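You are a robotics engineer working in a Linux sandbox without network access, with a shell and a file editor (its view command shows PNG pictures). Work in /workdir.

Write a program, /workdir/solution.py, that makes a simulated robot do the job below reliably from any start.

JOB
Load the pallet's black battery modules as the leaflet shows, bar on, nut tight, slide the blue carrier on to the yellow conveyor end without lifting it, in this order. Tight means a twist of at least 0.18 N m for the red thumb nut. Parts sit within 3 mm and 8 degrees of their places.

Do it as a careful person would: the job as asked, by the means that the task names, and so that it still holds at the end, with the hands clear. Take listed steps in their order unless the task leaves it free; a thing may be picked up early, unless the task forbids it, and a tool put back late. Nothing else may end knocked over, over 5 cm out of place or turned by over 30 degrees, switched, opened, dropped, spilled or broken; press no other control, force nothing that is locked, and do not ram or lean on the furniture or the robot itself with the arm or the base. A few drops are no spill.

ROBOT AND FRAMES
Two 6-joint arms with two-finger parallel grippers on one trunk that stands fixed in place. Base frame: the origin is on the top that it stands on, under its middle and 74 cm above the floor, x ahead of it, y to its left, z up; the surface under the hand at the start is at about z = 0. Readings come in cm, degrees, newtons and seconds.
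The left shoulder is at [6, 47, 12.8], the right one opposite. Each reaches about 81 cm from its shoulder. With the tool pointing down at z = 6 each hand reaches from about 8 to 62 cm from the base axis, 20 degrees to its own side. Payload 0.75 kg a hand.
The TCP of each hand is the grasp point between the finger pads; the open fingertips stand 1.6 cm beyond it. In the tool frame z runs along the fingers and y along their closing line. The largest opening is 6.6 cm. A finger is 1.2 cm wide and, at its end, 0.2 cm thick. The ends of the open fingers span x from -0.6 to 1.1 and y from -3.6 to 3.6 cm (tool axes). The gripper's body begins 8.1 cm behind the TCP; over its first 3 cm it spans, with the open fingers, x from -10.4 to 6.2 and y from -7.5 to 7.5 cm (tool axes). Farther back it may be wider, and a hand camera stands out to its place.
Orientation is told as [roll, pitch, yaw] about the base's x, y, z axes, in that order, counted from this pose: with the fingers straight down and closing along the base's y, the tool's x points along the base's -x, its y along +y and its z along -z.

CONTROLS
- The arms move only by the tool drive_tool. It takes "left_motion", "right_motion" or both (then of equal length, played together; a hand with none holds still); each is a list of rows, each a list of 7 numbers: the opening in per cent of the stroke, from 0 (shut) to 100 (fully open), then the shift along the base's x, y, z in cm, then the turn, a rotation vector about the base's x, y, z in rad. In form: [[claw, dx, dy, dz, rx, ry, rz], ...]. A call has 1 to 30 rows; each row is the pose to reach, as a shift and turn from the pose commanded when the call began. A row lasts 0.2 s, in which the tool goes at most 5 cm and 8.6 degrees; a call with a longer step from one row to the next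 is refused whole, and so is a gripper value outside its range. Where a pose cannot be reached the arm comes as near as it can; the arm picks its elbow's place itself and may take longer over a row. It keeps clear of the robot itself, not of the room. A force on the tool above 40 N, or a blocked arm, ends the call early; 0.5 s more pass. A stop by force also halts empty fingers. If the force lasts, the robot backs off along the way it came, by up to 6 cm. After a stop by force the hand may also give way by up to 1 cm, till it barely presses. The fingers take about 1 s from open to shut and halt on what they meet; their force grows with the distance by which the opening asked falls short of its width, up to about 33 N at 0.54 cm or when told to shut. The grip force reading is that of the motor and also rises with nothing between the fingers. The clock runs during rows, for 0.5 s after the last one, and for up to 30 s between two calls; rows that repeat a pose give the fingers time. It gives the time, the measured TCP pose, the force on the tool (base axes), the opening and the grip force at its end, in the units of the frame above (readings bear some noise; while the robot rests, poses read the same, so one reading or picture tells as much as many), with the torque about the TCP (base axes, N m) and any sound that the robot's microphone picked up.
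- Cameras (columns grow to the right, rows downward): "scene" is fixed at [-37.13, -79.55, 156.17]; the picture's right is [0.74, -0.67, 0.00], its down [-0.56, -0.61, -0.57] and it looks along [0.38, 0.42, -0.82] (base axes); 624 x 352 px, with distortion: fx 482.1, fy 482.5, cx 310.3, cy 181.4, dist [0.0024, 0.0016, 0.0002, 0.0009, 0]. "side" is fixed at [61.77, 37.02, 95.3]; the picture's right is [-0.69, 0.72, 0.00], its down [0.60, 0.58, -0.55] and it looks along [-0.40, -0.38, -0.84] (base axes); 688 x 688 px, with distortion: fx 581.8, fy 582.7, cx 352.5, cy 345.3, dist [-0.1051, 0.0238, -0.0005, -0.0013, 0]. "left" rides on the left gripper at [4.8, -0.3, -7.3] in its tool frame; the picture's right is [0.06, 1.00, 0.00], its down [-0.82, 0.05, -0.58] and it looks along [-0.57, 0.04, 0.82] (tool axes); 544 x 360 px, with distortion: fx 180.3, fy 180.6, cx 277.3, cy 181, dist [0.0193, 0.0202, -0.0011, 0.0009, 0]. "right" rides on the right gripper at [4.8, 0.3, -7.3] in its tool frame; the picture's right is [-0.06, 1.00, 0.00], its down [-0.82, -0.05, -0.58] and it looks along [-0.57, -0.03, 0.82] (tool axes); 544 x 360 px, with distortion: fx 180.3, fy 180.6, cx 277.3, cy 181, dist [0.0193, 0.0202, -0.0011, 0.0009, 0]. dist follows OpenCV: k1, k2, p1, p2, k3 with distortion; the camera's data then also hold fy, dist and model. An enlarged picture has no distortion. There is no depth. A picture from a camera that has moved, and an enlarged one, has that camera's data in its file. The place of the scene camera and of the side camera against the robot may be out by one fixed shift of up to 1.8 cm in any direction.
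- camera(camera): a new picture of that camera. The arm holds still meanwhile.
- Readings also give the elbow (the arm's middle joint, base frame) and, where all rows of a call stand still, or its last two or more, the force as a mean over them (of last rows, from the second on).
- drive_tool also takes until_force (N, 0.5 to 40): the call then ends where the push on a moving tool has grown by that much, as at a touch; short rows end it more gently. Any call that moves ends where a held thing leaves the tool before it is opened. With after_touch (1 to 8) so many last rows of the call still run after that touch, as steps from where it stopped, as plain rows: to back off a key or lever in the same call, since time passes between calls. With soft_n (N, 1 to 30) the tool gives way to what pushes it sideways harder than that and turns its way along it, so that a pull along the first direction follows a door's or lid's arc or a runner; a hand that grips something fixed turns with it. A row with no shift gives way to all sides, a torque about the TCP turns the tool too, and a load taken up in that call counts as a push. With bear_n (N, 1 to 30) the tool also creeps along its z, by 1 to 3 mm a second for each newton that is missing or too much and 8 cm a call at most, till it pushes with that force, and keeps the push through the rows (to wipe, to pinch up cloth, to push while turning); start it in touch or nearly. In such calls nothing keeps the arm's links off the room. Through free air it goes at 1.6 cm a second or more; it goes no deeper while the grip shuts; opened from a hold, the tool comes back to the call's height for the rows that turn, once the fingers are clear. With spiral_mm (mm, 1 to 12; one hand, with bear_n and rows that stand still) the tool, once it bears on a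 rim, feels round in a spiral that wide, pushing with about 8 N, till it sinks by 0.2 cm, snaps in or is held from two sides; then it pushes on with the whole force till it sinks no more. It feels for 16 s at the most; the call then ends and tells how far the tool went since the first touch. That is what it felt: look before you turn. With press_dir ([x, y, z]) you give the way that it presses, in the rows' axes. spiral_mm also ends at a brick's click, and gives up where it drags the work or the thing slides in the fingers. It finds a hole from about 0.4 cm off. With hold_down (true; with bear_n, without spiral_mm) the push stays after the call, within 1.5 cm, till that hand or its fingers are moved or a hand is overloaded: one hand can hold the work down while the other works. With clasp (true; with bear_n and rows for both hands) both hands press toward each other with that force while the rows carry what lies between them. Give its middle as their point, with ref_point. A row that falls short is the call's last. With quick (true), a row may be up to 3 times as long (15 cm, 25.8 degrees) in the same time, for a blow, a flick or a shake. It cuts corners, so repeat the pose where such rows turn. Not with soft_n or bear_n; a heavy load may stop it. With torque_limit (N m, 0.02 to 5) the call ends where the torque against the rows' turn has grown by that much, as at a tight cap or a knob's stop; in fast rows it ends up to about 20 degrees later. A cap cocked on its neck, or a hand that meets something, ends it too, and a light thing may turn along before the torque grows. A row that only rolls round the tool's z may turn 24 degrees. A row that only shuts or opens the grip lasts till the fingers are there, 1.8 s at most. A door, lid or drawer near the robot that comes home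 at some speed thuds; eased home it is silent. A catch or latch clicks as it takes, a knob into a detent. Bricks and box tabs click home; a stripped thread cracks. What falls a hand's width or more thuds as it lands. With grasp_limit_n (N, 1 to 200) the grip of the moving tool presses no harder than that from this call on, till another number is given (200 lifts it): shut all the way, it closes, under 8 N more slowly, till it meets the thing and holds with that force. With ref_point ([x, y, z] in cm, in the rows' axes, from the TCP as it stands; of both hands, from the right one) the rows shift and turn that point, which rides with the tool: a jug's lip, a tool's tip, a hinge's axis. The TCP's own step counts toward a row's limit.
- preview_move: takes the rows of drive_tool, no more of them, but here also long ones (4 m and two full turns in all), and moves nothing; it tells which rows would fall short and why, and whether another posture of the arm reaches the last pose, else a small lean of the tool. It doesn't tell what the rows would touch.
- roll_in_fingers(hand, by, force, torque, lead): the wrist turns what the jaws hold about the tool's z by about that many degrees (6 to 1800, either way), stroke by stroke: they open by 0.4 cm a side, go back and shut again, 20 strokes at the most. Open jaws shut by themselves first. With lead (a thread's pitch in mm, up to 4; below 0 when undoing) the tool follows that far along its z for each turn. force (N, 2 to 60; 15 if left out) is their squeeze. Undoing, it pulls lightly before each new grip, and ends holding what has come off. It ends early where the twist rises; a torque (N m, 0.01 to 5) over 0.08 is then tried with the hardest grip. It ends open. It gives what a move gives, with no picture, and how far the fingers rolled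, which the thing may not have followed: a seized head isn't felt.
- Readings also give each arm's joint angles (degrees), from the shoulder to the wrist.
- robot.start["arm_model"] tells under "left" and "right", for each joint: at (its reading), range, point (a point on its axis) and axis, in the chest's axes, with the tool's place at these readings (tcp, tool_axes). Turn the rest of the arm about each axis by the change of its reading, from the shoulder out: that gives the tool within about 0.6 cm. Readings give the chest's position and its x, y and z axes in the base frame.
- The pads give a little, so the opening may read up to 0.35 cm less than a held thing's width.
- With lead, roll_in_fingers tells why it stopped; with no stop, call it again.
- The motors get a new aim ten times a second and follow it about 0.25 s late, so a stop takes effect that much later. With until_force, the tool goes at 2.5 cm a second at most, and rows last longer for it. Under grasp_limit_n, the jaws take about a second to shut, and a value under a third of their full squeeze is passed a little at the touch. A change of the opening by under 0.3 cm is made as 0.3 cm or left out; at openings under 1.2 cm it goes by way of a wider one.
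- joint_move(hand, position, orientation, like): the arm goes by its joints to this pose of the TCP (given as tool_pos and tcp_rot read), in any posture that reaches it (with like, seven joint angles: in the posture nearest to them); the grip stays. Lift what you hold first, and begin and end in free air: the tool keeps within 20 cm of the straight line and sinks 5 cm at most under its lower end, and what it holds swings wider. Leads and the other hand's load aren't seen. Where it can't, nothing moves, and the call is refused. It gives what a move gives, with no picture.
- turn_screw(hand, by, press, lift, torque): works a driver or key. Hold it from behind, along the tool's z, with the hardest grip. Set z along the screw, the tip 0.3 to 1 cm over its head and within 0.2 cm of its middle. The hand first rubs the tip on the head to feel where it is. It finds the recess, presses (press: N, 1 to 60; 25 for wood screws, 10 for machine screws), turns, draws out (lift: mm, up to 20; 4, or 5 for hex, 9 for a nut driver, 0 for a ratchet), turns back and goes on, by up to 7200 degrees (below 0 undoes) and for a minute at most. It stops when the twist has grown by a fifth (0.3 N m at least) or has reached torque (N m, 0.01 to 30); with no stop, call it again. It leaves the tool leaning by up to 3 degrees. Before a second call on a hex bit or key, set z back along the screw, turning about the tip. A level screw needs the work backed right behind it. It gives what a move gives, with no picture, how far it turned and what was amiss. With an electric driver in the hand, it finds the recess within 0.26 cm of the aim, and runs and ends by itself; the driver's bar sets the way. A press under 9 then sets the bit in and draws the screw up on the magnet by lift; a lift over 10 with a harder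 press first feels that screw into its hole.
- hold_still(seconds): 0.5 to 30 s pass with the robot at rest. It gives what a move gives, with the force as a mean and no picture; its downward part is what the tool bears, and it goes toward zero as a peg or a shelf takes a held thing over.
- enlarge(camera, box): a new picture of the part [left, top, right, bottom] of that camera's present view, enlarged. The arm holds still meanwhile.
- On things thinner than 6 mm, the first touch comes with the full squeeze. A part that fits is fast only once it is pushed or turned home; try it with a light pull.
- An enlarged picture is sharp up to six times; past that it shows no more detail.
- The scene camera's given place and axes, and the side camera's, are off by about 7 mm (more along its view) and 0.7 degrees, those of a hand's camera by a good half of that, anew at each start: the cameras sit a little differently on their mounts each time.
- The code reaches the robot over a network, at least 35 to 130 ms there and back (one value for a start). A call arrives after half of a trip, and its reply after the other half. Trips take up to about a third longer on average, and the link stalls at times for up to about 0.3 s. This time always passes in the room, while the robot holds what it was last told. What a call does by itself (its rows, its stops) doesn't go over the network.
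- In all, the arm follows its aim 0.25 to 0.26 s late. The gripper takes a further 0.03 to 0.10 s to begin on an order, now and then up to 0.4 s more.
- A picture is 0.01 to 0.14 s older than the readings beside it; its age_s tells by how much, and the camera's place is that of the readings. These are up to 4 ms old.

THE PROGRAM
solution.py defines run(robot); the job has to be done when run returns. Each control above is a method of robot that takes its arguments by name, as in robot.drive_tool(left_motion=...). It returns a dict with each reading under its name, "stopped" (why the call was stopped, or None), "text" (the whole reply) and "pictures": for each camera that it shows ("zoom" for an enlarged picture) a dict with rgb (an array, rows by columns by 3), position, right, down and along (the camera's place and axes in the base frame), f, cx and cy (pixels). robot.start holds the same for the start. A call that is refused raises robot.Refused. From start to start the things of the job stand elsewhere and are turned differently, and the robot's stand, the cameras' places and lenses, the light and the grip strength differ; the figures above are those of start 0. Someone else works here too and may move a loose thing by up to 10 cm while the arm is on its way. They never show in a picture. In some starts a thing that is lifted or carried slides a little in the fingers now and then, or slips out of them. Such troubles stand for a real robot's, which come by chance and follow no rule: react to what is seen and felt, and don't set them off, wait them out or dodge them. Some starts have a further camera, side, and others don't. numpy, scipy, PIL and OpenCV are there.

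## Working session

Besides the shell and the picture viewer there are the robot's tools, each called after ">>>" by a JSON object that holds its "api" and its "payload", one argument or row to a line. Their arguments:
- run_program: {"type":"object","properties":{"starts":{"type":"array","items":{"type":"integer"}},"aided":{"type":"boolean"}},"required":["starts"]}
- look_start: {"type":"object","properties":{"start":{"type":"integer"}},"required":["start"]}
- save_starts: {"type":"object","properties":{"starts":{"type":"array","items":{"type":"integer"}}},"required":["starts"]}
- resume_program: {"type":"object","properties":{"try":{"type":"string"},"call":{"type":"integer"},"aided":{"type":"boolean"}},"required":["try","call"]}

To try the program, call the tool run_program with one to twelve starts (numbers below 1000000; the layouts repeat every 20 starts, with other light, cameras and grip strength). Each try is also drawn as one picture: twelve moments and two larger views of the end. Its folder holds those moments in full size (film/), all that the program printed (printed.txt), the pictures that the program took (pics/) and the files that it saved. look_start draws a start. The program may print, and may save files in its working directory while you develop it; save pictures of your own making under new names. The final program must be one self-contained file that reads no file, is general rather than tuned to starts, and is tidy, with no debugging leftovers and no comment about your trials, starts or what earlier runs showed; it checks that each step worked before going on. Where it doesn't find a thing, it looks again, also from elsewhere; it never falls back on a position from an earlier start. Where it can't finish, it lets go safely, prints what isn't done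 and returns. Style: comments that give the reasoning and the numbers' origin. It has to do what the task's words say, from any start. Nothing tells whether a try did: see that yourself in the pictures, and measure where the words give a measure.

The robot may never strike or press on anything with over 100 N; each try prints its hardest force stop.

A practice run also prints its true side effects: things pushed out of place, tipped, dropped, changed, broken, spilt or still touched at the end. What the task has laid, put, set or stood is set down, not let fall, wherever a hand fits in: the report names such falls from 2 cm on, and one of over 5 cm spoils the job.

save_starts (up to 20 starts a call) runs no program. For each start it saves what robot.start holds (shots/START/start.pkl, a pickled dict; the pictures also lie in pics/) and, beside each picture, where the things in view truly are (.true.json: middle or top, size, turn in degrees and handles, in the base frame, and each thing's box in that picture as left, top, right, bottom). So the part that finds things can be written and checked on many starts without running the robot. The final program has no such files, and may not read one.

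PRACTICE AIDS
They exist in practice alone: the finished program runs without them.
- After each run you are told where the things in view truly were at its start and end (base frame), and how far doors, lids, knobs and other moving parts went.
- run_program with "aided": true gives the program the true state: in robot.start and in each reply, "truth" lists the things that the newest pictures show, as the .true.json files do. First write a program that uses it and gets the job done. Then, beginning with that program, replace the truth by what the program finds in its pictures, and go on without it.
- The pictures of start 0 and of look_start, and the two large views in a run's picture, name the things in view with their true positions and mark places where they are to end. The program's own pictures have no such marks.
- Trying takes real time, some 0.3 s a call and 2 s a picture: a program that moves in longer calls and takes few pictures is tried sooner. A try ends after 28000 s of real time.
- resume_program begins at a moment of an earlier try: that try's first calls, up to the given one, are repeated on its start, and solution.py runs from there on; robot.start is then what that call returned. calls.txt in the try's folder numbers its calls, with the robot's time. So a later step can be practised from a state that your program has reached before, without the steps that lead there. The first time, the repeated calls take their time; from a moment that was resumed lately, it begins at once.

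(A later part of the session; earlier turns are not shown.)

>>> {"api": "run_program", "payload": {
  "starts": [120,123,119,122,125],
  "aided": true
}}

```text
start 120: the program ran to its end; ended at 393 s after 245 calls; force stops 0; side effects: none; picture: runs/032_start120/film.png
truly, at the start (base frame, cm): compact battery module middle [40.2, 34.3, 8.3], turned -109.0 degrees; compact battery module middle [40.0, 27.5, 8.3], turned -60.0 degrees; compact battery module middle [39.5, 20.8, 8.3], turned -128.0 degrees; compact battery module middle [39.2, 14.0, 8.3], turned -95.0 degrees; compact battery module middle [31.2, 34.6, 8.3], turned -78.0 degrees; compact battery module middle [30.9, 27.8, 8.3], turned -87.0 degrees; compact battery module middle [30.8, 21.1, 8.3], turned -109.0 degrees; compact battery module middle [30.6, 14.2, 8.3], turned -119.0 degrees; hold-down bar middle [42.7, -28.5, 5.5], turned -83.0 degrees; red thumb nut middle [44.7, -44.9, 5.7], turned -83.0 degrees; blue carrier middle [27.5, -10.2, 10.4], turned -90.0 degrees; shallow cardboard tray middle [35.3, 24.3, 5.0], turned -92.0 degrees; quarter pallet middle [35.3, 24.3, 1.8], turned -92.0 degrees; conveyor roller middle [27.5, -24.3, 3.0], turned to 0.0 degrees (shut 0.0, open 360.0); conveyor roller middle [27.5, -29.3, 3.0], turned to 0.0 degrees (shut 0.0, open 360.0); loading leaflet middle [58.8, 7.6, 13.3], turned -96.0 degrees
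truly, at the end (base frame, cm): compact battery module middle [40.2, 34.3, 8.3], turned -109.0 degrees; compact battery module middle [40.0, 27.5, 8.3], turned -60.0 degrees; compact battery module middle [21.2, 16.5, 2.3], turned 39.0 degrees; compact battery module middle [31.6, -13.3, 9.7], turned -90.0 degrees; compact battery module middle [31.2, 34.6, 8.3], turned -78.0 degrees; compact battery module middle [29.8, 13.5, 8.3], turned -97.0 degrees; compact battery module middle [27.3, 5.7, 7.6], turned -111.0 degrees; compact battery module middle [31.5, -19.9, 9.7], turned -89.0 degrees; hold-down bar middle [42.7, -28.5, 5.5], turned -83.0 degrees; red thumb nut middle [44.7, -44.9, 5.7], turned -83.0 degrees; blue carrier middle [27.5, -10.0, 10.4], turned -90.0 degrees; conveyor roller middle [27.5, -39.4, 3.0], turned to 0.0 degrees (shut 0.0, open 360.0); conveyor roller middle [27.5, -44.5, 3.0], turned to 0.0 degrees (shut 0.0, open 360.0); conveyor roller middle [27.5, -34.4, 3.0], turned to 0.0 degrees (shut 0.0, open 360.0); conveyor roller middle [27.5, -49.5, 3.0], turned to 0.0 degrees (shut 0.0, open 360.0); conveyor roller middle [27.5, -29.3, 3.0], turned to 0.0 degrees (shut 0.0, open 360.0)
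truly, parts that move: conveyor roller turns from 0 (shut) to 360 (open) degrees: 0 at the start, 0 to 0 on the way, 0 at the end; conveyor roller turns from 0 (shut) to 360 (open) degrees: 0 at the start, 0 to 0 on the way, 0 at the end; conveyor roller turns from 0 (shut) to 360 (open) degrees: 0 at the start, 0 to 0 on the way, 0 at the end; conveyor roller turns from 0 (shut) to 360 (open) degrees: 0 at the start, 0 to 0 on the way, 0 at the end; conveyor roller turns from 0 (shut) to 360 (open) degrees: 0 at the start, 0 to 0 on the way, 0 at the end; conveyor roller turns from 0 (shut) to 360 (open) degrees: 0 at the start, 0 to 0 on the way, 0 at the end; conveyor roller turns from 0 (shut) to 360 (open) degrees: -0 at the start, -0 to -0 on the way, -0 at the end; conveyor roller turns from 0 (shut) to 360 (open) degrees: -0 at the start, -0.9 to -0 on the way, -0.9 at the end
Calibrated on 10 pictures, with a misfit of 0.8 sigma.
0 left [31.38  4.96 16.37] {}
1 left [23.79 -0.48 16.54] {(28.4, 5.8, 7.6): 68}
2 left [24.93  1.09 16.4 ] {}
3 left [14.46 -3.22 16.54] {(21.2, 16.5, 2.3): 90, (27.3, 5.7, 7.6): 57}
4 left [25.97  8.14 16.2 ] {}
5 left [31.38  1.28 16.35] {}

start 123: the program ran to its end; ended at 263 s after 171 calls; force stops 0; side effects: none; picture: runs/032_start123/film.png
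truly, at the start (base frame, cm): compact battery module middle [41.3, 40.9, 8.3], turned -130.0 degrees; compact battery module middle [38.8, 34.6, 8.3], turned -81.0 degrees; compact battery module middle [35.9, 28.6, 8.3], turned -149.0 degrees; compact battery module middle [33.2, 22.3, 8.3], turned -116.0 degrees; compact battery module middle [33.1, 44.4, 8.3], turned -99.0 degrees; compact battery module middle [30.3, 38.2, 8.3], turned -108.0 degrees; compact battery module middle [27.9, 31.9, 8.3], turned -130.0 degrees; compact battery module middle [25.2, 25.6, 8.3], turned -140.0 degrees; hold-down bar middle [44.7, -27.3, 5.5], turned -90.0 degrees; red thumb nut middle [44.8, -43.8, 5.7], turned -90.0 degrees; blue carrier middle [27.5, -0.2, 10.4], turned -90.0 degrees; conveyor roller middle [27.5, -14.3, 3.0], turned to 0.0 degrees (shut 0.0, open 360.0); shallow cardboard tray middle [33.2, 33.3, 5.0], turned -113.0 degrees; conveyor roller middle [27.5, -19.3, 3.0], turned to 0.0 degrees (shut 0.0, open 360.0); quarter pallet middle [33.2, 33.3, 1.8], turned -113.0 degrees; conveyor roller middle [27.5, -24.4, 3.0], turned to 0.0 degrees (shut 0.0, open 360.0)
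truly, at the end (base frame, cm): compact battery module middle [41.3, 40.9, 8.3], turned -130.0 degrees; compact battery module middle [38.8, 34.6, 8.3], turned -81.0 degrees; compact battery module middle [24.6, 2.2, 9.3], turned 102.0 degrees; compact battery module middle [31.6, -10.1, 9.7], turned -90.0 degrees; compact battery module middle [33.1, 44.4, 8.3], turned -99.0 degrees; compact battery module middle [30.3, 38.2, 8.3], turned -108.0 degrees; compact battery module middle [6.6, -11.8, 2.3], turned -161.0 degrees; compact battery module middle [31.6, -3.5, 9.7], turned -90.0 degrees; hold-down bar middle [44.7, -27.3, 5.5], turned -90.0 degrees; red thumb nut middle [44.8, -43.8, 5.7], turned -90.0 degrees; blue carrier middle [27.5, -0.3, 10.4], turned -90.0 degrees; shallow cardboard tray middle [33.2, 33.3, 5.0], turned -113.0 degrees; quarter pallet middle [33.2, 33.3, 1.8], turned -113.0 degrees; conveyor roller middle [27.5, -9.2, 3.0], turned to 2.2 degrees (shut 0.0, open 360.0); conveyor roller middle [27.5, -14.3, 3.0], turned to 0.0 degrees (shut 0.0, open 360.0); conveyor roller middle [27.5, -4.2, 3.0], turned to 2.2 degrees (shut 0.0, open 360.0)
truly, parts that move: conveyor roller turns from 0 (shut) to 360 (open) degrees: 0 at the start, 0 to 0 on the way, 0 at the end; conveyor roller turns from 0 (shut) to 360 (open) degrees: 0 at the start, 0 to 0 on the way, 0 at the end; conveyor roller turns from 0 (shut) to 360 (open) degrees: 0 at the start, 0 to 0 on the way, 0 at the end; conveyor roller turns from 0 (shut) to 360 (open) degrees: 0 at the start, 0 to 0 on the way, 0 at the end; conveyor roller turns from 0 (shut) to 360 (open) degrees: 0 at the start, 0 to 0 on the way, 0 at the end; conveyor roller turns from 0 (shut) to 360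 (open) degrees: 0 at the start, 0 to 0 on the way, 0 at the end; conveyor roller turns from 0 (shut) to 360 (open) degrees: 0 at the start, 0 to 0 on the way, 0 at the end; conveyor roller turns from 0 (shut) to 360 (open) degrees: -0 at the start, -0 to 2.2 on the way, 2.2 at the end
Calibrated on 10 pictures, with a misfit of 0.9 sigma.
0 left [23.47 -1.47 25.87] {(24.6, 2.2, 9.3): 90}
1 left [24.38 12.23 16.19] {}
.py", line 1864, in _run
    v = job.look_down(job.nearer(frame(place=guess))[0], middle, 20)
  File "solution.py", line 1028, in look_down
    self.go(arm, arm.drawn_in(pose))
    ~~~~~~~^^^^^^^^^^^^^^^^^^^^^^^^^
  File "solution.py", line 1008, in go
    self.travel(arm, goal, height)
    ~~~~~~~~~~~^^^^^^^^^^^^^^^^^^^
  File "solution.py", line 1004, in travel
    arm.move(*[above(pose) for pose in (arm.pose, goal) if pose[2, 3] < height - 0.3], goal)
    ~~~~~~~~^^^^^^^^^^^^^^^^^^^^^^^^^^^^^^^^^^^^^^^^^^^^^^^^^^^^^^^^^^^^^^^^^^^^^^^^^^^^^^^^
  File "solution.py", line 1755, in g
    r = f(s, *a, **k)
  File "solution.py", line 621, in move
    self.drive(commands + commands[-1:], **options)
    ~~~~~~~~~~^^^^^^^^^^^^^^^^^^^^^^^^^^^^^^^^^^^^^
  File "solution.py", line 571, in drive
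    raise Mishap(stopped)
<run_path>.Mishap: right hand out of reach, approached as far as the arm can

start 119: the program ran to its end; ended at 398 s after 253 calls; force stops 0; side effects: none; picture: runs/032_start119/film.png
truly, at the start (base frame, cm): compact battery module middle [50.3, 36.9, 8.3], turned -111.0 degrees; compact battery module middle [49.9, 30.1, 8.3], turned -62.0 degrees; compact battery module middle [49.2, 23.4, 8.3], turned -130.0 degrees; compact battery module middle [48.6, 16.6, 8.3], turned -98.0 degrees; compact battery module middle [41.4, 37.5, 8.3], turned -80.0 degrees; compact battery module middle [40.8, 30.7, 8.3], turned -89.0 degrees; compact battery module middle [40.5, 24.0, 8.3], turned -111.0 degrees; compact battery module middle [40.0, 17.1, 8.3], turned -122.0 degrees; hold-down bar middle [48.9, -16.9, 5.5], turned -87.0 degrees; red thumb nut middle [49.8, -33.4, 5.7], turned -87.0 degrees; blue carrier middle [32.5, -5.2, 10.4], turned -90.0 degrees; conveyor roller middle [32.5, -19.3, 3.0], turned to 0.0 degrees (shut 0.0, open 360.0); conveyor roller middle [32.5, -24.3, 3.0], turned to 0.0 degrees (shut 0.0, open 360.0); conveyor roller middle [32.5, -29.4, 3.0], turned to 0.0 degrees (shut 0.0, open 360.0); bar rest middle [49.1, -20.9, 2.5], turned -87.0 degrees; conveyor roller middle [32.5, -34.4, 3.0], turned to 0.0 degrees (shut 0.0, open 360.0)
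truly, at the end (base frame, cm): compact battery module middle [41.0, 34.4, 8.3], turned -101.0 degrees; compact battery module middle [42.6, 27.5, 8.3], turned -53.0 degrees; compact battery module middle [16.9, -7.0, 2.3], turned -17.0 degrees; compact battery module middle [31.7, 11.9, 7.8], turned 85.0 degrees; compact battery module middle [31.8, 33.8, 8.3], turned -72.0 degrees; compact battery module middle [40.6, 21.9, 6.3], turned -148.0 degrees; compact battery module middle [11.7, 24.4, 2.3], turned -179.0 degrees; compact battery module middle [36.5, -14.9, 9.7], turned -90.0 degrees; hold-down bar middle [48.9, -16.9, 5.5], turned -87.0 degrees; red thumb nut middle [49.8, -33.4, 5.7], turned -87.0 degrees; blue carrier middle [32.5, -5.0, 10.4], turned -90.0 degrees; conveyor roller middle [32.5, -39.5, 3.0], turned to 0.0 degrees (shut 0.0, open 360.0); conveyor roller middle [32.5, -44.5, 3.0], turned to 0.0 degrees (shut 0.0, open 360.0); conveyor roller middle [32.5, -34.4, 3.0], turned to 0.0 degrees (shut 0.0, open 360.0); conveyor roller middle [32.5, -49.6, 3.0], turned to 0.0 degrees (shut 0.0, open 360.0); conveyor roller middle [32.5, -29.4, 3.0], turned to 0.0 degrees (shut 0.0, open 360.0)
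truly, parts that move: conveyor roller turns from 0 (shut) to 360 (open) degrees: 0 at the start, 0 to 0 on the way, 0 at the end; conveyor roller turns from 0 (shut) to 360 (open) degrees: 0 at the start, 0 to 0 on the way, 0 at the end; conveyor roller turns from 0 (shut) to 360 (open) degrees: 0 at the start, 0 to 0 on the way, 0 at the end; conveyor roller turns from 0 (shut) to 360 (open) degrees: 0 at the start, 0 to 0 on the way, 0 at the end; conveyor roller turns from 0 (shut) to 360 (open) degrees: 0 at the start, 0 to 0 on the way, 0 at the end; conveyor roller turns from 0 (shut) to 360 (open) degrees: 0 at the start, 0 to 0 on the way, 0 at the end; conveyor roller turns from 0 (shut) to 360 (open) degrees: 0 at the start, 0 to 0 on the way, 0 at the end; conveyor roller turns from 0 (shut) to 360 (open) degrees: -0 at the start, -0 to 0.1 on the way, 0.1 at the end
Calibrated on 10 pictures, with a misfit of 0.6 sigma.
0 left [27.41  3.35 16.61] {(38.0, 17.0, 7.5): 109}
1 left [30.66  6.04 16.67] {(11.7, 24.4, 2.3): 90}
3 left [31.6   2.48 16.36] {(33.7, 17.4, 7.5): 109}
4 right [29.69 -1.78 16.35] {(16.9, -7.0, 2.3): 90}
5 left [41.56 30.61 15.83] {}
6 left [30.01 -0.21 16.65] {(31.7, 11.9, 7.8): 115, (40.6, 21.9, 6.3): 90}

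start 122: the program ran to its end; ended at 299 s after 189 calls; force stops 0; side effects: none; picture: runs/032_start122/film.png
truly, at the start (base frame, cm): compact battery module middle [25.6, 31.1, 8.3], turned -96.0 degrees; compact battery module middle [27.0, 24.4, 8.3], turned -47.0 degrees; compact battery module middle [28.0, 17.8, 8.3], turned -115.0 degrees; compact battery module middle [29.3, 11.0, 8.3], turned -82.0 degrees; compact battery module middle [16.8, 29.3, 8.3], turned -65.0 degrees; compact battery module middle [18.0, 22.6, 8.3], turned -74.0 degrees; compact battery module middle [19.5, 16.1, 8.3], turned -96.0 degrees; compact battery module middle [20.8, 9.3, 8.3], turned -106.0 degrees; hold-down bar middle [49.8, -35.8, 5.5], turned -97.0 degrees; red thumb nut middle [47.6, -52.2, 5.7], turned -97.0 degrees; blue carrier middle [32.5, -15.2, 10.4], turned -90.0 degrees; shallow cardboard tray middle [23.2, 20.2, 5.0], turned -79.0 degrees; conveyor roller middle [32.5, -29.3, 3.0], turned to 0.0 degrees (shut 0.0, open 360.0); quarter pallet middle [23.2, 20.2, 1.8], turned -79.0 degrees; conveyor roller middle [32.5, -34.3, 3.0], turned to 0.0 degrees (shut 0.0, open 360.0); conveyor roller middle [32.5, -39.4, 3.0], turned to 0.0 degrees (shut 0.0, open 360.0)
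truly, at the end (base frame, cm): compact battery module middle [25.6, 31.1, 8.3], turned -96.0 degrees; compact battery module middle [27.0, 24.4, 8.3], turned -47.0 degrees; compact battery module middle [28.6, 18.3, 8.3], turned -108.0 degrees; compact battery module middle [25.5, 12.6, 6.3], turned 16.0 degrees; compact battery module middle [16.8, 29.3, 8.3], turned -65.0 degrees; compact battery module middle [18.0, 22.6, 8.3], turned -74.0 degrees; compact battery module middle [12.7, -1.5, 2.3], turned 102.0 degrees; compact battery module middle [-2.6, -33.4, 2.3], turned 60.0 degrees; hold-down bar middle [49.8, -35.8, 5.5], turned -97.0 degrees; red thumb nut middle [47.6, -52.2, 5.7], turned -97.0 degrees; blue carrier middle [32.5, -15.2, 10.4], turned -90.0 degrees; shallow cardboard tray middle [23.2, 20.2, 5.0], turned -79.0 degrees; quarter pallet middle [23.2, 20.2, 1.8], turned -79.0 degrees
truly, parts that move: conveyor roller turns from 0 (shut) to 360 (open) degrees: 0 at the start, 0 to 0 on the way, 0 at the end; conveyor roller turns from 0 (shut) to 360 (open) degrees: 0 at the start, 0 to 0 on the way, 0 at the end; conveyor roller turns from 0 (shut) to 360 (open) degrees: 0 at the start, 0 to 0 on the way, 0 at the end; conveyor roller turns from 0 (shut) to 360 (open) degrees: 0 at the start, 0 to 0 on the way, 0 at the end; conveyor roller turns from 0 (shut) to 360 (open) degrees: 0 at the start, 0 to 0 on the way, 0 at the end; conveyor roller turns from 0 (shut) to 360 (open) degrees: -0 at the start, -0 to -0 on the way, -0 at the end; conveyor roller turns from 0 (shut) to 360 (open) degrees: -0 at the start, -0 to 0.9 on the way, 0.9 at the end; conveyor roller turns from 0 (shut) to 360 (open) degrees: -0 at the start, -0 to 0.9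 on the way, 0.9 at the end
Calibrated on 10 pictures, with a misfit of 0.9 sigma.
0 right [ 26.78 -10.34  16.5 ] {}
1 right [ 28.67 -22.97  16.68] {(14.5, -12.1, 2.3): 90}
2 left [19.05  0.33 15.96] {(25.4, 12.6, 6.3): 90}
3 left [27.77 15.19 16.73] {}
d:

Traceback (most recent call last):
  File "solution.py", line 1803, in run
    try: _run(Rec(robot))
         ~~~~^^^^^^^^^^^^
  File "solution.py", line 1864, in _run
    v = job.look_down(job.nearer(frame(place=guess))[0], middle, 20)
  File "solution.py", line 1028, in look_down
    self.go(arm, arm.drawn_in(pose))
    ~~~~~~~^^^^^^^^^^^^^^^^^^^^^^^^^
  File "solution.py", line 1008, in go
    self.travel(arm, goal, height)
    ~~~~~~~~~~~^^^^^^^^^^^^^^^^^^^
  File "solution.py", line 1004, in travel
    arm.move(*[above(pose) for pose in (arm.pose, goal) if pose[2, 3] < height - 0.3], goal)
    ~~~~~~~~^^^^^^^^^^^^^^^^^^^^^^^^^^^^^^^^^^^^^^^^^^^^^^^^^^^^^^^^^^^^^^^^^^^^^^^^^^^^^^^^
  File "solution.py", line 1755, in g
    r = f(s, *a, **k)
  File "solution.py", line 613, in move
    raise Mishap("the arm doesn't reach that far")
<run_path>.Mishap: the arm doesn't reach that far

start 125: the program ran to its end; ended at 391 s after 240 calls; force stops 0; side effects: none; picture: runs/032_start125/film.png
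truly, at the start (base frame, cm): compact battery module middle [23.7, 28.6, 8.3], turned -96.0 degrees; compact battery module middle [25.0, 21.9, 8.3], turned -48.0 degrees; compact battery module middle [26.0, 15.3, 8.3], turned -115.0 degrees; compact battery module middle [27.1, 8.5, 8.3], turned -83.0 degrees; compact battery module middle [14.9, 26.9, 8.3], turned -65.0 degrees; compact battery module middle [16.0, 20.2, 8.3], turned -75.0 degrees; compact battery module middle [17.4, 13.7, 8.3], turned -97.0 degrees; compact battery module middle [18.7, 6.9, 8.3], turned -107.0 degrees; hold-down bar middle [48.4, -31.0, 5.5], turned -80.0 degrees; red thumb nut middle [51.3, -47.2, 5.7], turned -80.0 degrees; blue carrier middle [32.5, -15.2, 10.4], turned -90.0 degrees; shallow cardboard tray middle [21.1, 17.8, 5.0], turned -79.0 degrees; quarter pallet middle [21.1, 17.8, 1.8], turned -79.0 degrees; conveyor roller middle [32.5, -29.3, 3.0], turned to 0.0 degrees (shut 0.0, open 360.0); conveyor roller middle [32.5, -34.3, 3.0], turned to 0.0 degrees (shut 0.0, open 360.0); conveyor roller middle [32.5, -39.4, 3.0], turned to 0.0 degrees (shut 0.0, open 360.0)
truly, at the end (base frame, cm): compact battery module middle [23.7, 28.6, 8.3], turned -96.0 degrees; compact battery module middle [23.4, 17.3, 8.3], turned -53.0 degrees; compact battery module middle [24.0, 8.6, 6.3], turned 1.0 degrees; compact battery module middle [36.6, -24.9, 9.7], turned -90.0 degrees; compact battery module middle [14.9, 26.9, 8.3], turned -65.0 degrees; compact battery module middle [16.0, 20.2, 8.3], turned -75.0 degrees; compact battery module middle [16.2, -12.9, 2.3], turned -42.0 degrees; compact battery module middle [36.4, -18.3, 9.7], turned -90.0 degrees; hold-down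 bar middle [48.4, -31.0, 5.5], turned -80.0 degrees; red thumb nut middle [51.3, -47.2, 5.7], turned -80.0 degrees; blue carrier middle [32.5, -15.0, 10.4], turned -90.0 degrees; conveyor roller middle [32.5, -39.4, 3.0], turned to 0.0 degrees (shut 0.0, open 360.0); conveyor roller middle [32.5, -44.4, 3.0], turned to 0.0 degrees (shut 0.0, open 360.0); conveyor roller middle [32.5, -34.3, 3.0], turned to 0.0 degrees (shut 0.0, open 360.0); shallow cardboard tray middle [21.1, 17.8, 5.0], turned -79.0 degrees; conveyor roller middle [32.5, -49.5, 3.0], turned to 0.0 degrees (shut 0.0, open 360.0)
truly, parts that move: conveyor roller turns from 0 (shut) to 360 (open) degrees: 0 at the start, 0 to 0 on the way, 0 at the end; conveyor roller turns from 0 (shut) to 360 (open) degrees: 0 at the start, 0 to 0 on the way, 0 at the end; conveyor roller turns from 0 (shut) to 360 (open) degrees: 0 at the start, 0 to 0 on the way, 0 at the end; conveyor roller turns from 0 (shut) to 360 (open) degrees: 0 at the start, 0 to 0 on the way, 0 at the end; conveyor roller turns from 0 (shut) to 360 (open) degrees: 0 at the start, 0 to 0 on the way, 0 at the end; conveyor roller turns from 0 (shut) to 360 (open) degrees: -0 at the start, -0.6 to -0 on the way, -0.6 at the end; conveyor roller turns from 0 (shut) to 360 (open) degrees: 0 at the start, 0 to 0 on the way, 0 at the end; conveyor roller turns from 0 (shut) to 360 (open) degrees: -0.1 at the start, -0.1 to -0.1 on the way, -0.1 at the end
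Calibrated on 10 pictures, with a misfit of 1.2 sigma.
0 left [27.32  2.76 16.31] {}
1 left [27.73 -0.15 16.73] {}
2 left [15.15 -3.15 16.28] {(24.0, 8.6, 6.3): 90}
4 right [31.13 -4.85 16.41] {}
5 right [ 27.3  -17.25  16.5 ] {(16.2, -12.9, 2.3): 90}
6 left [18.72  5.48 16.5 ] {}
```

```bash
cd /workdir && ls && wc -l src/*.py && cat build.sh && ls runs | tail -30
```

```text
__pycache__
build.sh
dev
mont.py
pics
runs
shots
solution.py
src
src_ok024
src_old1
src_pre_tidy
start0
tools_summary.py
v
  135 src/a_base.py
  266 src/b_vision.py
  310 src/c_arm.py
  241 src/d_parts.py
  216 src/e_cell.py
  303 src/f_handler.py
  247 src/g_job.py
 1718 total
#!/bin/bash
# build.sh [shim]  -> solution.py
cd /workdir
cat src/[a-z]_*.py > dev/sol.py
if [ -n "$1" ]; then cat dev/sol.py "$@" > solution.py; else cp dev/sol.py solution.py; fi
python3 -m py_compile solution.py
028_start106
028_start107
028_start108
028_start109
028_start110
028_start111
028_start112
029_start106
029_start108
029_start113
029_start114
029_start115
029_start116
029_start117
030_start117
030_start118
030_start119
030_start120
030_start121
030_start122
030_start123
031_start118
031_start119
031_start120
031_start123
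032_start119
032_start120
032_start122
032_start123
032_start125
```

```bash
cd /workdir && cat src/a_base.py src/b_vision.py
```

```text
"""Load the battery modules into the carrier, clamp them and send the carrier down the conveyor.

The fits are far tighter (0.5 to 0.8 mm a side) than the arms' readings are true (1 cm, 3
degrees). So each arm first calibrates itself on the carrier's pocket rims, and every grasp and
every insertion is aimed with an enlarged picture of the hand's camera, taken just before it.
Lengths are in cm, poses are 4 x 4 matrices in the base frame unless another frame is named.
"""
from functools import partial
from itertools import chain, product

import cv2
import numpy as np
from numpy.linalg import inv, norm
from scipy.optimize import least_squares
from scipy.spatial.transform import Rotation

# ---------------------------------------------------------------------------------------------
# The parts' own measures, triangulated from enlarged pictures. Where they stand is never assumed.

# Carrier frame: on the post's axis, level with the pocket rims, y along the conveyor.
RIM_Z = 7.05                        # height of the rims over the bench
RIM_IN, RIM_OUT = 2.563, 2.8        # radii of a rim's flat top; inside it lies a 2 mm lead-in
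POCKET_DEPTH = 1.57
# The leaflet's order: the far row (step 2), then the near row (step 3).
POCKETS = [(x, y) for x in (4.0, -4.0) for y in (-9.9, -3.3, 3.3, 9.9)]
PLATE = (7.5, 13.5)                 # half width and half length
STUD_TOP = 9.44
STUD_R, STUD_FLAT = 0.4, 0.3        # radii of the M8 stud and of its flat end (45 degree chamfer)
POST_R = 0.85                       # round the corners of the 1.2 cm square post
RAIL_X, RAIL_Z = 8.0, 5.6           # the middle of the conveyor's rails, and their height
STOP_T = 1.45                       # from the yellow stop's back to a carrier that touches it
STOP_Z = 6.8                        # the stop's height
# Module frame: middle of its top, the lid's line along y, the label toward -x. The leaflet shows
# all lines along the bar, so a loaded module has the carrier's axes.
MODULE_R, MODULE_H = 2.3, 8.6
LID_R, LID_Z = 1.745, -0.2          # the lid lies sunk ...
LIP_R, LIP_Z = 1.84, -0.02          # ... inside this lip
SEAT_Z = MODULE_H - POCKET_DEPTH    # top of a seated module, in the carrier frame
TRAY_RIM = 6.0                      # height of the rim of the pallet's tray
TRAY_TOP = 12.6                     # top of a module that stands in the pallet's tray
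# Bar frame: middle of its top face, y along it. Nut frame: middle of its top face.
BAR_W, BAR_L, BAR_T, BAR_HOLE = 5.0, 24.4, 1.0, 1.3
NUT_R, NUT_H, BRASS_R, BORE_R = 1.5, 1.4, 0.727, 0.426
NUT_FREE = 0.65                     # so far the nut slips over the stud before its thread begins
CLAMPED_Z = SEAT_Z + BAR_T + NUT_H  # top of the tight nut, in the carrier frame
REST_Z = 5.0                        # the rest that holds the bar and the nut ready

# The gripper, in the tool frame.
STROKE = 6.6
TIP_X, TIP_Z = (-0.19, 0.8), 1.5    # the two corners of a fingertip, as the hand's camera sees them
PAD_X = 0.3                         # the middle of a pad
SQUEEZE = 0.9                       # asked this far under a thing's width, the grip is hardest
MAST_R = 5.0                        # the foot of the robot's own mast, at the origin
UP = np.array([0.0, 0.0, 1.0])
DOWN = np.diag([-1.0, 1.0, -1.0])   # the tool's axes with the fingers straight down


class Trouble(Exception):
    """The job can't go on."""


class Mishap(Exception):
    """A step went wrong: see how things stand, and try again."""


# ---------------------------------------------------------------------------------------------
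# Poses

def rot(vector):
    return cv2.Rodrigues(np.asarray(vector, float))[0]


def about_z(degrees):
    return rot(UP * np.radians(degrees))


def frame(axes=np.eye(3), place=(0, 0, 0)):
    pose = np.eye(4)
    pose[:3, :3], pose[:3, 3] = axes, place
    return pose


def at(pose, points):
    return np.asarray(points, float) @ pose[:3, :3].T + pose[:3, 3]


def gap(a, b):
    """Shift and rotation vector that lead from pose a to pose b."""
    turn = Rotation.from_matrix(b[:3, :3] @ a[:3, :3].T).as_rotvec()
    return np.concatenate([b[:3, 3] - a[:3, 3], turn])


def shifted(pose, step):
    return frame(rot(step[3:]) @ pose[:3, :3], pose[:3, 3] + step[:3])


def raised(pose, height):
    return frame(pose[:3, :3], pose[:3, 3] + UP * height)


def heading(pose):
    """Turn about the vertical in degrees, taken from y, which a lean of the tool leaves level."""
    return np.degrees(np.arctan2(-pose[0, 1], pose[1, 1]))


def levelled(pose):
    return frame(about_z(heading(pose)), pose[:3, 3])


def tilt(pose):
    return np.degrees(np.arccos(np.clip(abs(pose[2, 2]), 0, 1)))


def apart(a, b):
    """Level distance between two poses."""
    return norm(a[:2, 3] - b[:2, 3])


def tool_axes(yaw, lean=0.0):
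    """Fingers down, turned by yaw, and leaning forward about their closing line for more reach."""
    return about_z(yaw) @ rot([0, -np.radians(lean), 0]) @ DOWN


def unit(v):
    return v / np.maximum(norm(v, axis=-1, keepdims=True), 1e-9)


def spread(level, height, lean, yaw):
    """Covariance of a pose from its standard deviations in cm and degrees."""
    return np.diag(np.array([level, level, height, *np.radians([lean, lean, yaw])]) ** 2)


STILL = spread(0.01, 0.01, 0.01, 0.01)      # for a fit that only tests a pose


# ---------------------------------------------------------------------------------------------
# Vision. A thing is modelled by its edges: each row holds a point, the edge's direction there and
# the direction toward the brighter side. Edges hold under any exposure and colour cast.

def sample(image, pixels):
    pixels = np.asarray(pixels, np.float32)
    grid = pixels.reshape(-1, pixels.shape[-2], 2)
    values = cv2.remap(image, grid, None, cv2.INTER_LINEAR, borderMode=cv2.BORDER_REPLICATE)
    return values.reshape(pixels.shape[:-1] + image.shape[2:])


def told_pose(picture):
    axes = np.array([picture["right"], picture["down"], picture["along"]]).T
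    return frame(Rotation.from_matrix(axes).as_matrix(), picture["position"])


class View:
    """A picture with its camera's pose; `free` is 1 where no finger or border is in the way."""

    def __init__(self, picture, pose):
        self.pose = pose
        self.rgb = np.asarray(picture["rgb"], np.float32)
        self.grey = cv2.GaussianBlur(self.rgb.mean(axis=2), (0, 0), 0.7)
        self.bluish = cv2.GaussianBlur(5 * (self.rgb[..., 2] - self.rgb[..., 0]), (0, 0), 1.3)
        self.green = cv2.GaussianBlur(self.rgb[..., 1], (0, 0), 0.7)
        self.focus = np.array([picture["f"], picture.get("fy", picture["f"])])
        self.centre = np.array([picture["cx"], picture["cy"]])
        self.dist = np.array(picture.get("dist", np.zeros(5)), float)
        self.free = np.zeros(self.grey.shape, np.float32)
        self.free[4:-4, 4:-4] = 1

    def pix(self, points, pose=None):
        local = at(inv(self.pose if pose is None else pose), points)
        depth = np.maximum(local[..., 2], 0.5)
        x, y = np.clip(local[..., 0] / depth, -4, 4), np.clip(local[..., 1] / depth, -4, 4)
        k1, k2, p1, p2, k3 = self.dist
        r2 = x * x + y * y
        gain = 1 + r2 * (k1 + r2 * (k2 + r2 * k3))
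        bent = [x * gain + 2 * p1 * x * y + p2 * (r2 + 2 * x * x),
                y * gain + p1 * (r2 + 2 * y * y) + 2 * p2 * x * y]
        return np.stack(bent, axis=-1) * self.focus + self.centre

    def shows(self, points):
        return sample(self.free, self.pix(points)) > 0.99

    def cover(self, points):
        """Mark what lies behind the convex hull of these points as hidden."""
        hull = cv2.convexHull(np.rint(np.clip(self.pix(points), -3e4, 3e4)).astype(np.int32))
        cv2.fillConvexPoly(self.free, hull, 0)
        cv2.polylines(self.free, [hull], True, 0, 7)

    def flat(self, pose, reach, per_cm):
        """The pixels of a square of pose's xy plane, for a picture of it as from straight above."""
        steps = np.arange(-round(reach * per_cm), round(reach * per_cm) + 1) / per_cm
        grid = np.stack(np.broadcast_arrays(steps[None, :], steps[:, None], 0.0), axis=-1)
        return self.pix(at(pose, grid))

    def eye(self, pose):
        """The camera's place in a thing's frame."""
        return at(inv(pose), self.pose[:3, 3])


def circle(centre, radius, count, brighter):
    """brighter is 1 where the outside is the brighter side, -1 where the inside is."""
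    angle = (np.arange(count) + 0.5) * 2 * np.pi / count
    out = np.c_[np.cos(angle), np.sin(angle), np.zeros(count)]
    return np.c_[np.asarray(centre) + radius * out, np.cross(UP, out), out * brighter]


def line(a, b, count, brighter):
    a, b = np.asarray(a, float), np.asarray(b, float)
    part = (np.arange(count)[:, None] + 0.5) / count
    return np.c_[a + part * (b - a), np.tile([*unit(b - a), *brighter], (count, 1))]


def rectangle(half_x, half_y, z, counts, brighter):
    """counts: points on each side along x and on each side along y."""
    return np.vstack(
        [line((-half_x, s * half_y, z), (half_x, s * half_y, z), counts[0], (0, s * brighter, 0))
         for s in (-1, 1)]
        + [line((s * half_x, -half_y, z), (s * half_x, half_y, z), counts[1], (s * brighter, 0, 0))
           for s in (-1, 1)])


def unhidden(view, pose, edges, cylinders):
    """The edges that no cylinder (pose of its top, radius, length) hides from the camera."""
    keep = np.ones(len(edges), bool)
    for top, radius, length in cylinders:
        start = at(inv(top) @ pose, edges[:, :3])
        ray = view.eye(top) - start
        rise = np.where(abs(ray[:, 2]) < 1e-6, 1e-6, ray[:, 2])
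        ends = np.sort([(-length - 0.1 - start[:, 2]) / rise, (0.1 - start[:, 2]) / rise], axis=0)
        low, high = np.maximum(ends[0], 0), np.minimum(ends[1], 1)
        nearest = -(start[:, :2] * ray[:, :2]).sum(1) / ((ray[:, :2] ** 2).sum(1) + 1e-9)
        miss = norm(start[:, :2] + np.clip(nearest, low, high)[:, None] * ray[:, :2], axis=1)
        keep &= (low > high) | (miss > radius + 0.1)
    return edges[keep]


def seek(images, pixels, normals, width):
    """Offset (to a fraction of a pixel) and strength of the best step up along each normal."""
    steps = np.arange(-width - 1, width + 1.01, 0.5)
    along = normals[:, ::-1] * [1, -1]
    across = pixels[:, None] + steps[:, None] * normals[:, None]
    profile = np.array([sum(sample(image, across + k * along[:, None]) for k in (-1.2, 0, 1.2)) / 3
                        for image in images])
    slope, steps = (profile[..., 2:] - profile[..., :-2]).max(axis=0), steps[2:-2]
    inner = slope[:, 1:-1]
    peak = (inner >= slope[:, 2:]) & (inner >= slope[:, :-2])
    best = np.argmax(np.sqrt(np.maximum(inner, 0)) * peak * np.exp(-0.5 * (steps / width) ** 2), 1)
    row = np.arange(len(slope))
    a, b, c = slope[row, best], slope[row, best + 1], slope[row, best + 2]
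    return steps[best] + 0.25 * (a - c) / np.minimum(a - 2 * b + c, -1e-6), b * peak[row, best]


class Fit:
    """A fitted pose; `count` edge points, `share` of those in sight, lie on an edge."""

    def __init__(self, pose, share=0.0, count=0, weight=np.zeros((6, 6))):
        self.pose, self.share, self.count, self.weight = pose, share, count, weight


def track(view, expected, cov, edges, start=None, widths=(6, 4, 3, 2, 2, 1.5), images=None):
    """Pull a pose on to the picture's edges, in narrowing bands; cov keeps it near `expected`."""
    pose = expected if start is None else start
    prior = inv(cov)
    for width in widths:
        seen = edges[view.shows(at(pose, edges[:, :3]))] if len(edges) else edges
        if len(seen) < 8:
            return Fit(pose)
        points = seen[:, :3]
        pixels = view.pix(at(pose, points))
        normals = unit(view.pix(at(pose, points + 0.01 * seen[:, 3:6])) - pixels)[:, ::-1] * [1, -1]
        bright = view.pix(at(pose, points + 0.01 * seen[:, 6:9])) - pixels
        normals *= np.sign((bright * normals).sum(1))[:, None]
        offset, strength = seek(images or [view.grey], pixels, normals, width)
        trust = np.clip((strength - 1.5) / 4, 0, 1)         # grain makes slopes of 1 to 2 levels
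        jac = np.array([((view.pix(at(shifted(pose, step), points)) - pixels) * normals).sum(1)
                        for step in np.eye(6) * 1e-3]).T * 1e3
        step = np.zeros(6)
        for _ in range(4):
            miss = (offset - jac @ step) / (0.25 * width)
            weights = trust / (1 + miss ** 2) ** 2 / (0.5 * width) ** 2
            weight = jac.T @ (jac * weights[:, None])
            pull = jac.T @ (weights * offset) - prior @ gap(expected, pose)
            step = np.linalg.solve(weight + prior, pull)
        pose = shifted(pose, step)
    good = (trust > 0.3) & (abs(offset - jac @ step) < 0.6 * width)
    return Fit(pose, good.mean(), int(good.sum()), weight)


def scan(view, pose, edges, reach, per_cm, turns=(0,), scales=(1,), top=3, images=None):
    """Best places for a flat thing within `reach` of a pose, as starts for track().

    The picture is rectified to the thing's plane, and the edges' directions are matched at every
    place in it. A scale other than 1 stands for a thing that is nearer to the camera or farther.
    """
    height = np.median(edges[:, 2])
    radius = norm(edges[:, :2], axis=1).max()
    rim = int(radius * max(scales) * per_cm) + 3
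    half = int(reach * per_cm)
    pixels = view.flat(pose @ frame(place=UP * height), (rim + half) / per_cm, per_cm)
    flats = [cv2.GaussianBlur(sample(image, pixels), (0, 0), 0.7)
             for image in images or [view.grey]]
    free = sample(view.free, pixels)
    gx, gy = (np.array([cv2.Sobel(flat, -1, dx, 1 - dx) / 8 for flat in flats]) for dx in (1, 0))
    size = np.hypot(gx, gy) + 1.5
    answers = []
    for angle in np.arange(16) * np.pi / 8:
        cosine = ((gx * np.cos(angle) + gy * np.sin(angle)) / size).max(axis=0)
        agree = np.maximum(cosine, 0) ** 4 * free
        agree = cv2.dilate(agree.astype(np.float32), np.ones((3, 3), np.uint8))
        # An edge in plain sight that isn't there counts against a place; a hidden one doesn't.
        answers.append(cv2.GaussianBlur(agree - 0.15 * free, (0, 0), 0.8))
    found = []
    for turn in turns:
        sides = edges[:, 6:9] @ about_z(turn).T
        bins = np.rint(np.arctan2(sides[:, 1], sides[:, 0]) * 8 / np.pi).astype(int) % 16
        for scale in scales:
            cells = np.rint(edges[:, :3] @ about_z(turn).T * scale * per_cm).astype(int) + rim
            score = sum(answers[b][y:y + 2 * half + 1, x:x + 2 * half + 1]
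                        for (x, y, _), b in zip(cells, bins)) / len(edges)
            peaks = (score == cv2.dilate(score, np.ones((9, 9), np.uint8))) & (score > 0.02)
            found += [(score[y, x], (x - half) / per_cm, (y - half) / per_cm, turn, scale)
                      for y, x in zip(*np.nonzero(peaks))]
    places, starts = [], []
    for _, x, y, turn, scale in sorted(found, reverse=True):
        if all(np.hypot(x - a, y - b) > min(0.8, radius / 2) for a, b in places):
            start = pose @ frame(about_z(turn), (x, y, 0))
            start[:3, 3] += (at(start, UP * height) - view.pose[:3, 3]) * (1 / scale - 1)
            places.append((x, y))
            starts.append(start)
            if len(starts) == top:
                break
    return starts


def best_of(fits):
    """Missed edges count against a fit: a row of pockets also fits one pocket further on."""
    return max(fits, key=lambda fit: fit.count * (2 - 1 / max(fit.share, 0.5)),
               default=Fit(np.eye(4)))


def blobs(view, middle, reach, test):
    """Patches of a colour on a level plane, the largest first, as (area, outline points)."""
    per_cm = 4
    pixels = view.flat(frame(place=middle), reach, per_cm)
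    mask = test(*np.moveaxis(sample(view.rgb, pixels), -1, 0)) & (sample(view.free, pixels) > 0.99)
    mask = cv2.morphologyEx(mask.astype(np.uint8), cv2.MORPH_OPEN, np.ones((3, 3), np.uint8))
    outlines = cv2.findContours(mask, cv2.RETR_EXTERNAL, cv2.CHAIN_APPROX_NONE)[0]
    patches = [(cv2.contourArea(o) / per_cm ** 2, o[:, 0] / per_cm - reach + np.asarray(middle)[:2])
               for o in outlines]
    return sorted(patches, key=lambda patch: -patch[0])


def long_axis_pose(outline, height):
    """Pose of the smallest rectangle round an outline, its long side along y."""
    (x, y), (a, b), angle = cv2.minAreaRect(outline.astype(np.float32))
    yaw = (angle + (90 if a > b else 0) + 90) % 180 - 90
    return frame(about_z(yaw), (x, y, height))


def is_blue(r, g, b):
    return (b > 1.45 * r) & (b > 1.25 * g) & (b > 35)


def is_red(r, g, b):
    return (r > 1.7 * g) & (r > 1.5 * b) & (r > 60)


def is_yellow(r, g, b):
    return (r > 1.35 * b) & (g > 1.35 * b) & (g > 0.75 * r) & (g > 60)


def is_brown(r, g, b):
    return (r > 1.12 * g) & (r > 1.35 * b) & (g > b) & (r > 35)


def pallet_edge(view, near):
    """Pillars (x, y, radius, top) along the outline of the pallet and its tray, where they show."""
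    pillars = []
    for area, outline in blobs(view, (*near[:2, 3], TRAY_RIM), 16, lambda r, g, b: r > 1.25 * b):
        hull = cv2.convexHull(outline.astype(np.float32))[:, 0] if area > 10 else np.zeros((0, 2))
        for a, b in zip(hull, np.roll(hull, 1, axis=0)):
            count = int(2 * norm(b - a)) + 1
            pillars += [(x, y, 0.2, TRAY_RIM) for x, y in np.linspace(a, b, count)]
    return pillars


def rim_edges(count):
    return np.vstack([circle((x, y, 0), radius, count, brighter) for x, y in POCKETS
                      for radius, brighter in ((RIM_IN, 1), (RIM_OUT, -1))])


def finger_edges(width):
    """Outline of both fingertips, which are darker than nearly anything behind them."""
    edges = []
    for side in (-1, 1):
        back, front = (np.array([x, side * width / 2, TIP_Z]) for x in TIP_X)
        outer = front + (0, side * 0.25, 0)
        edges += [line(back, front, 10, (0, -side, 0)),
                  line(back, back + 2 * np.array([-0.355, side * 0.1, -1]), 16, (0, -side, 0)),
                  line(outer, outer + 1.2 * np.array([0.215, side * 0.41, -1]), 16, (1, 0, 0.5))]
    return np.vstack(edges)
```

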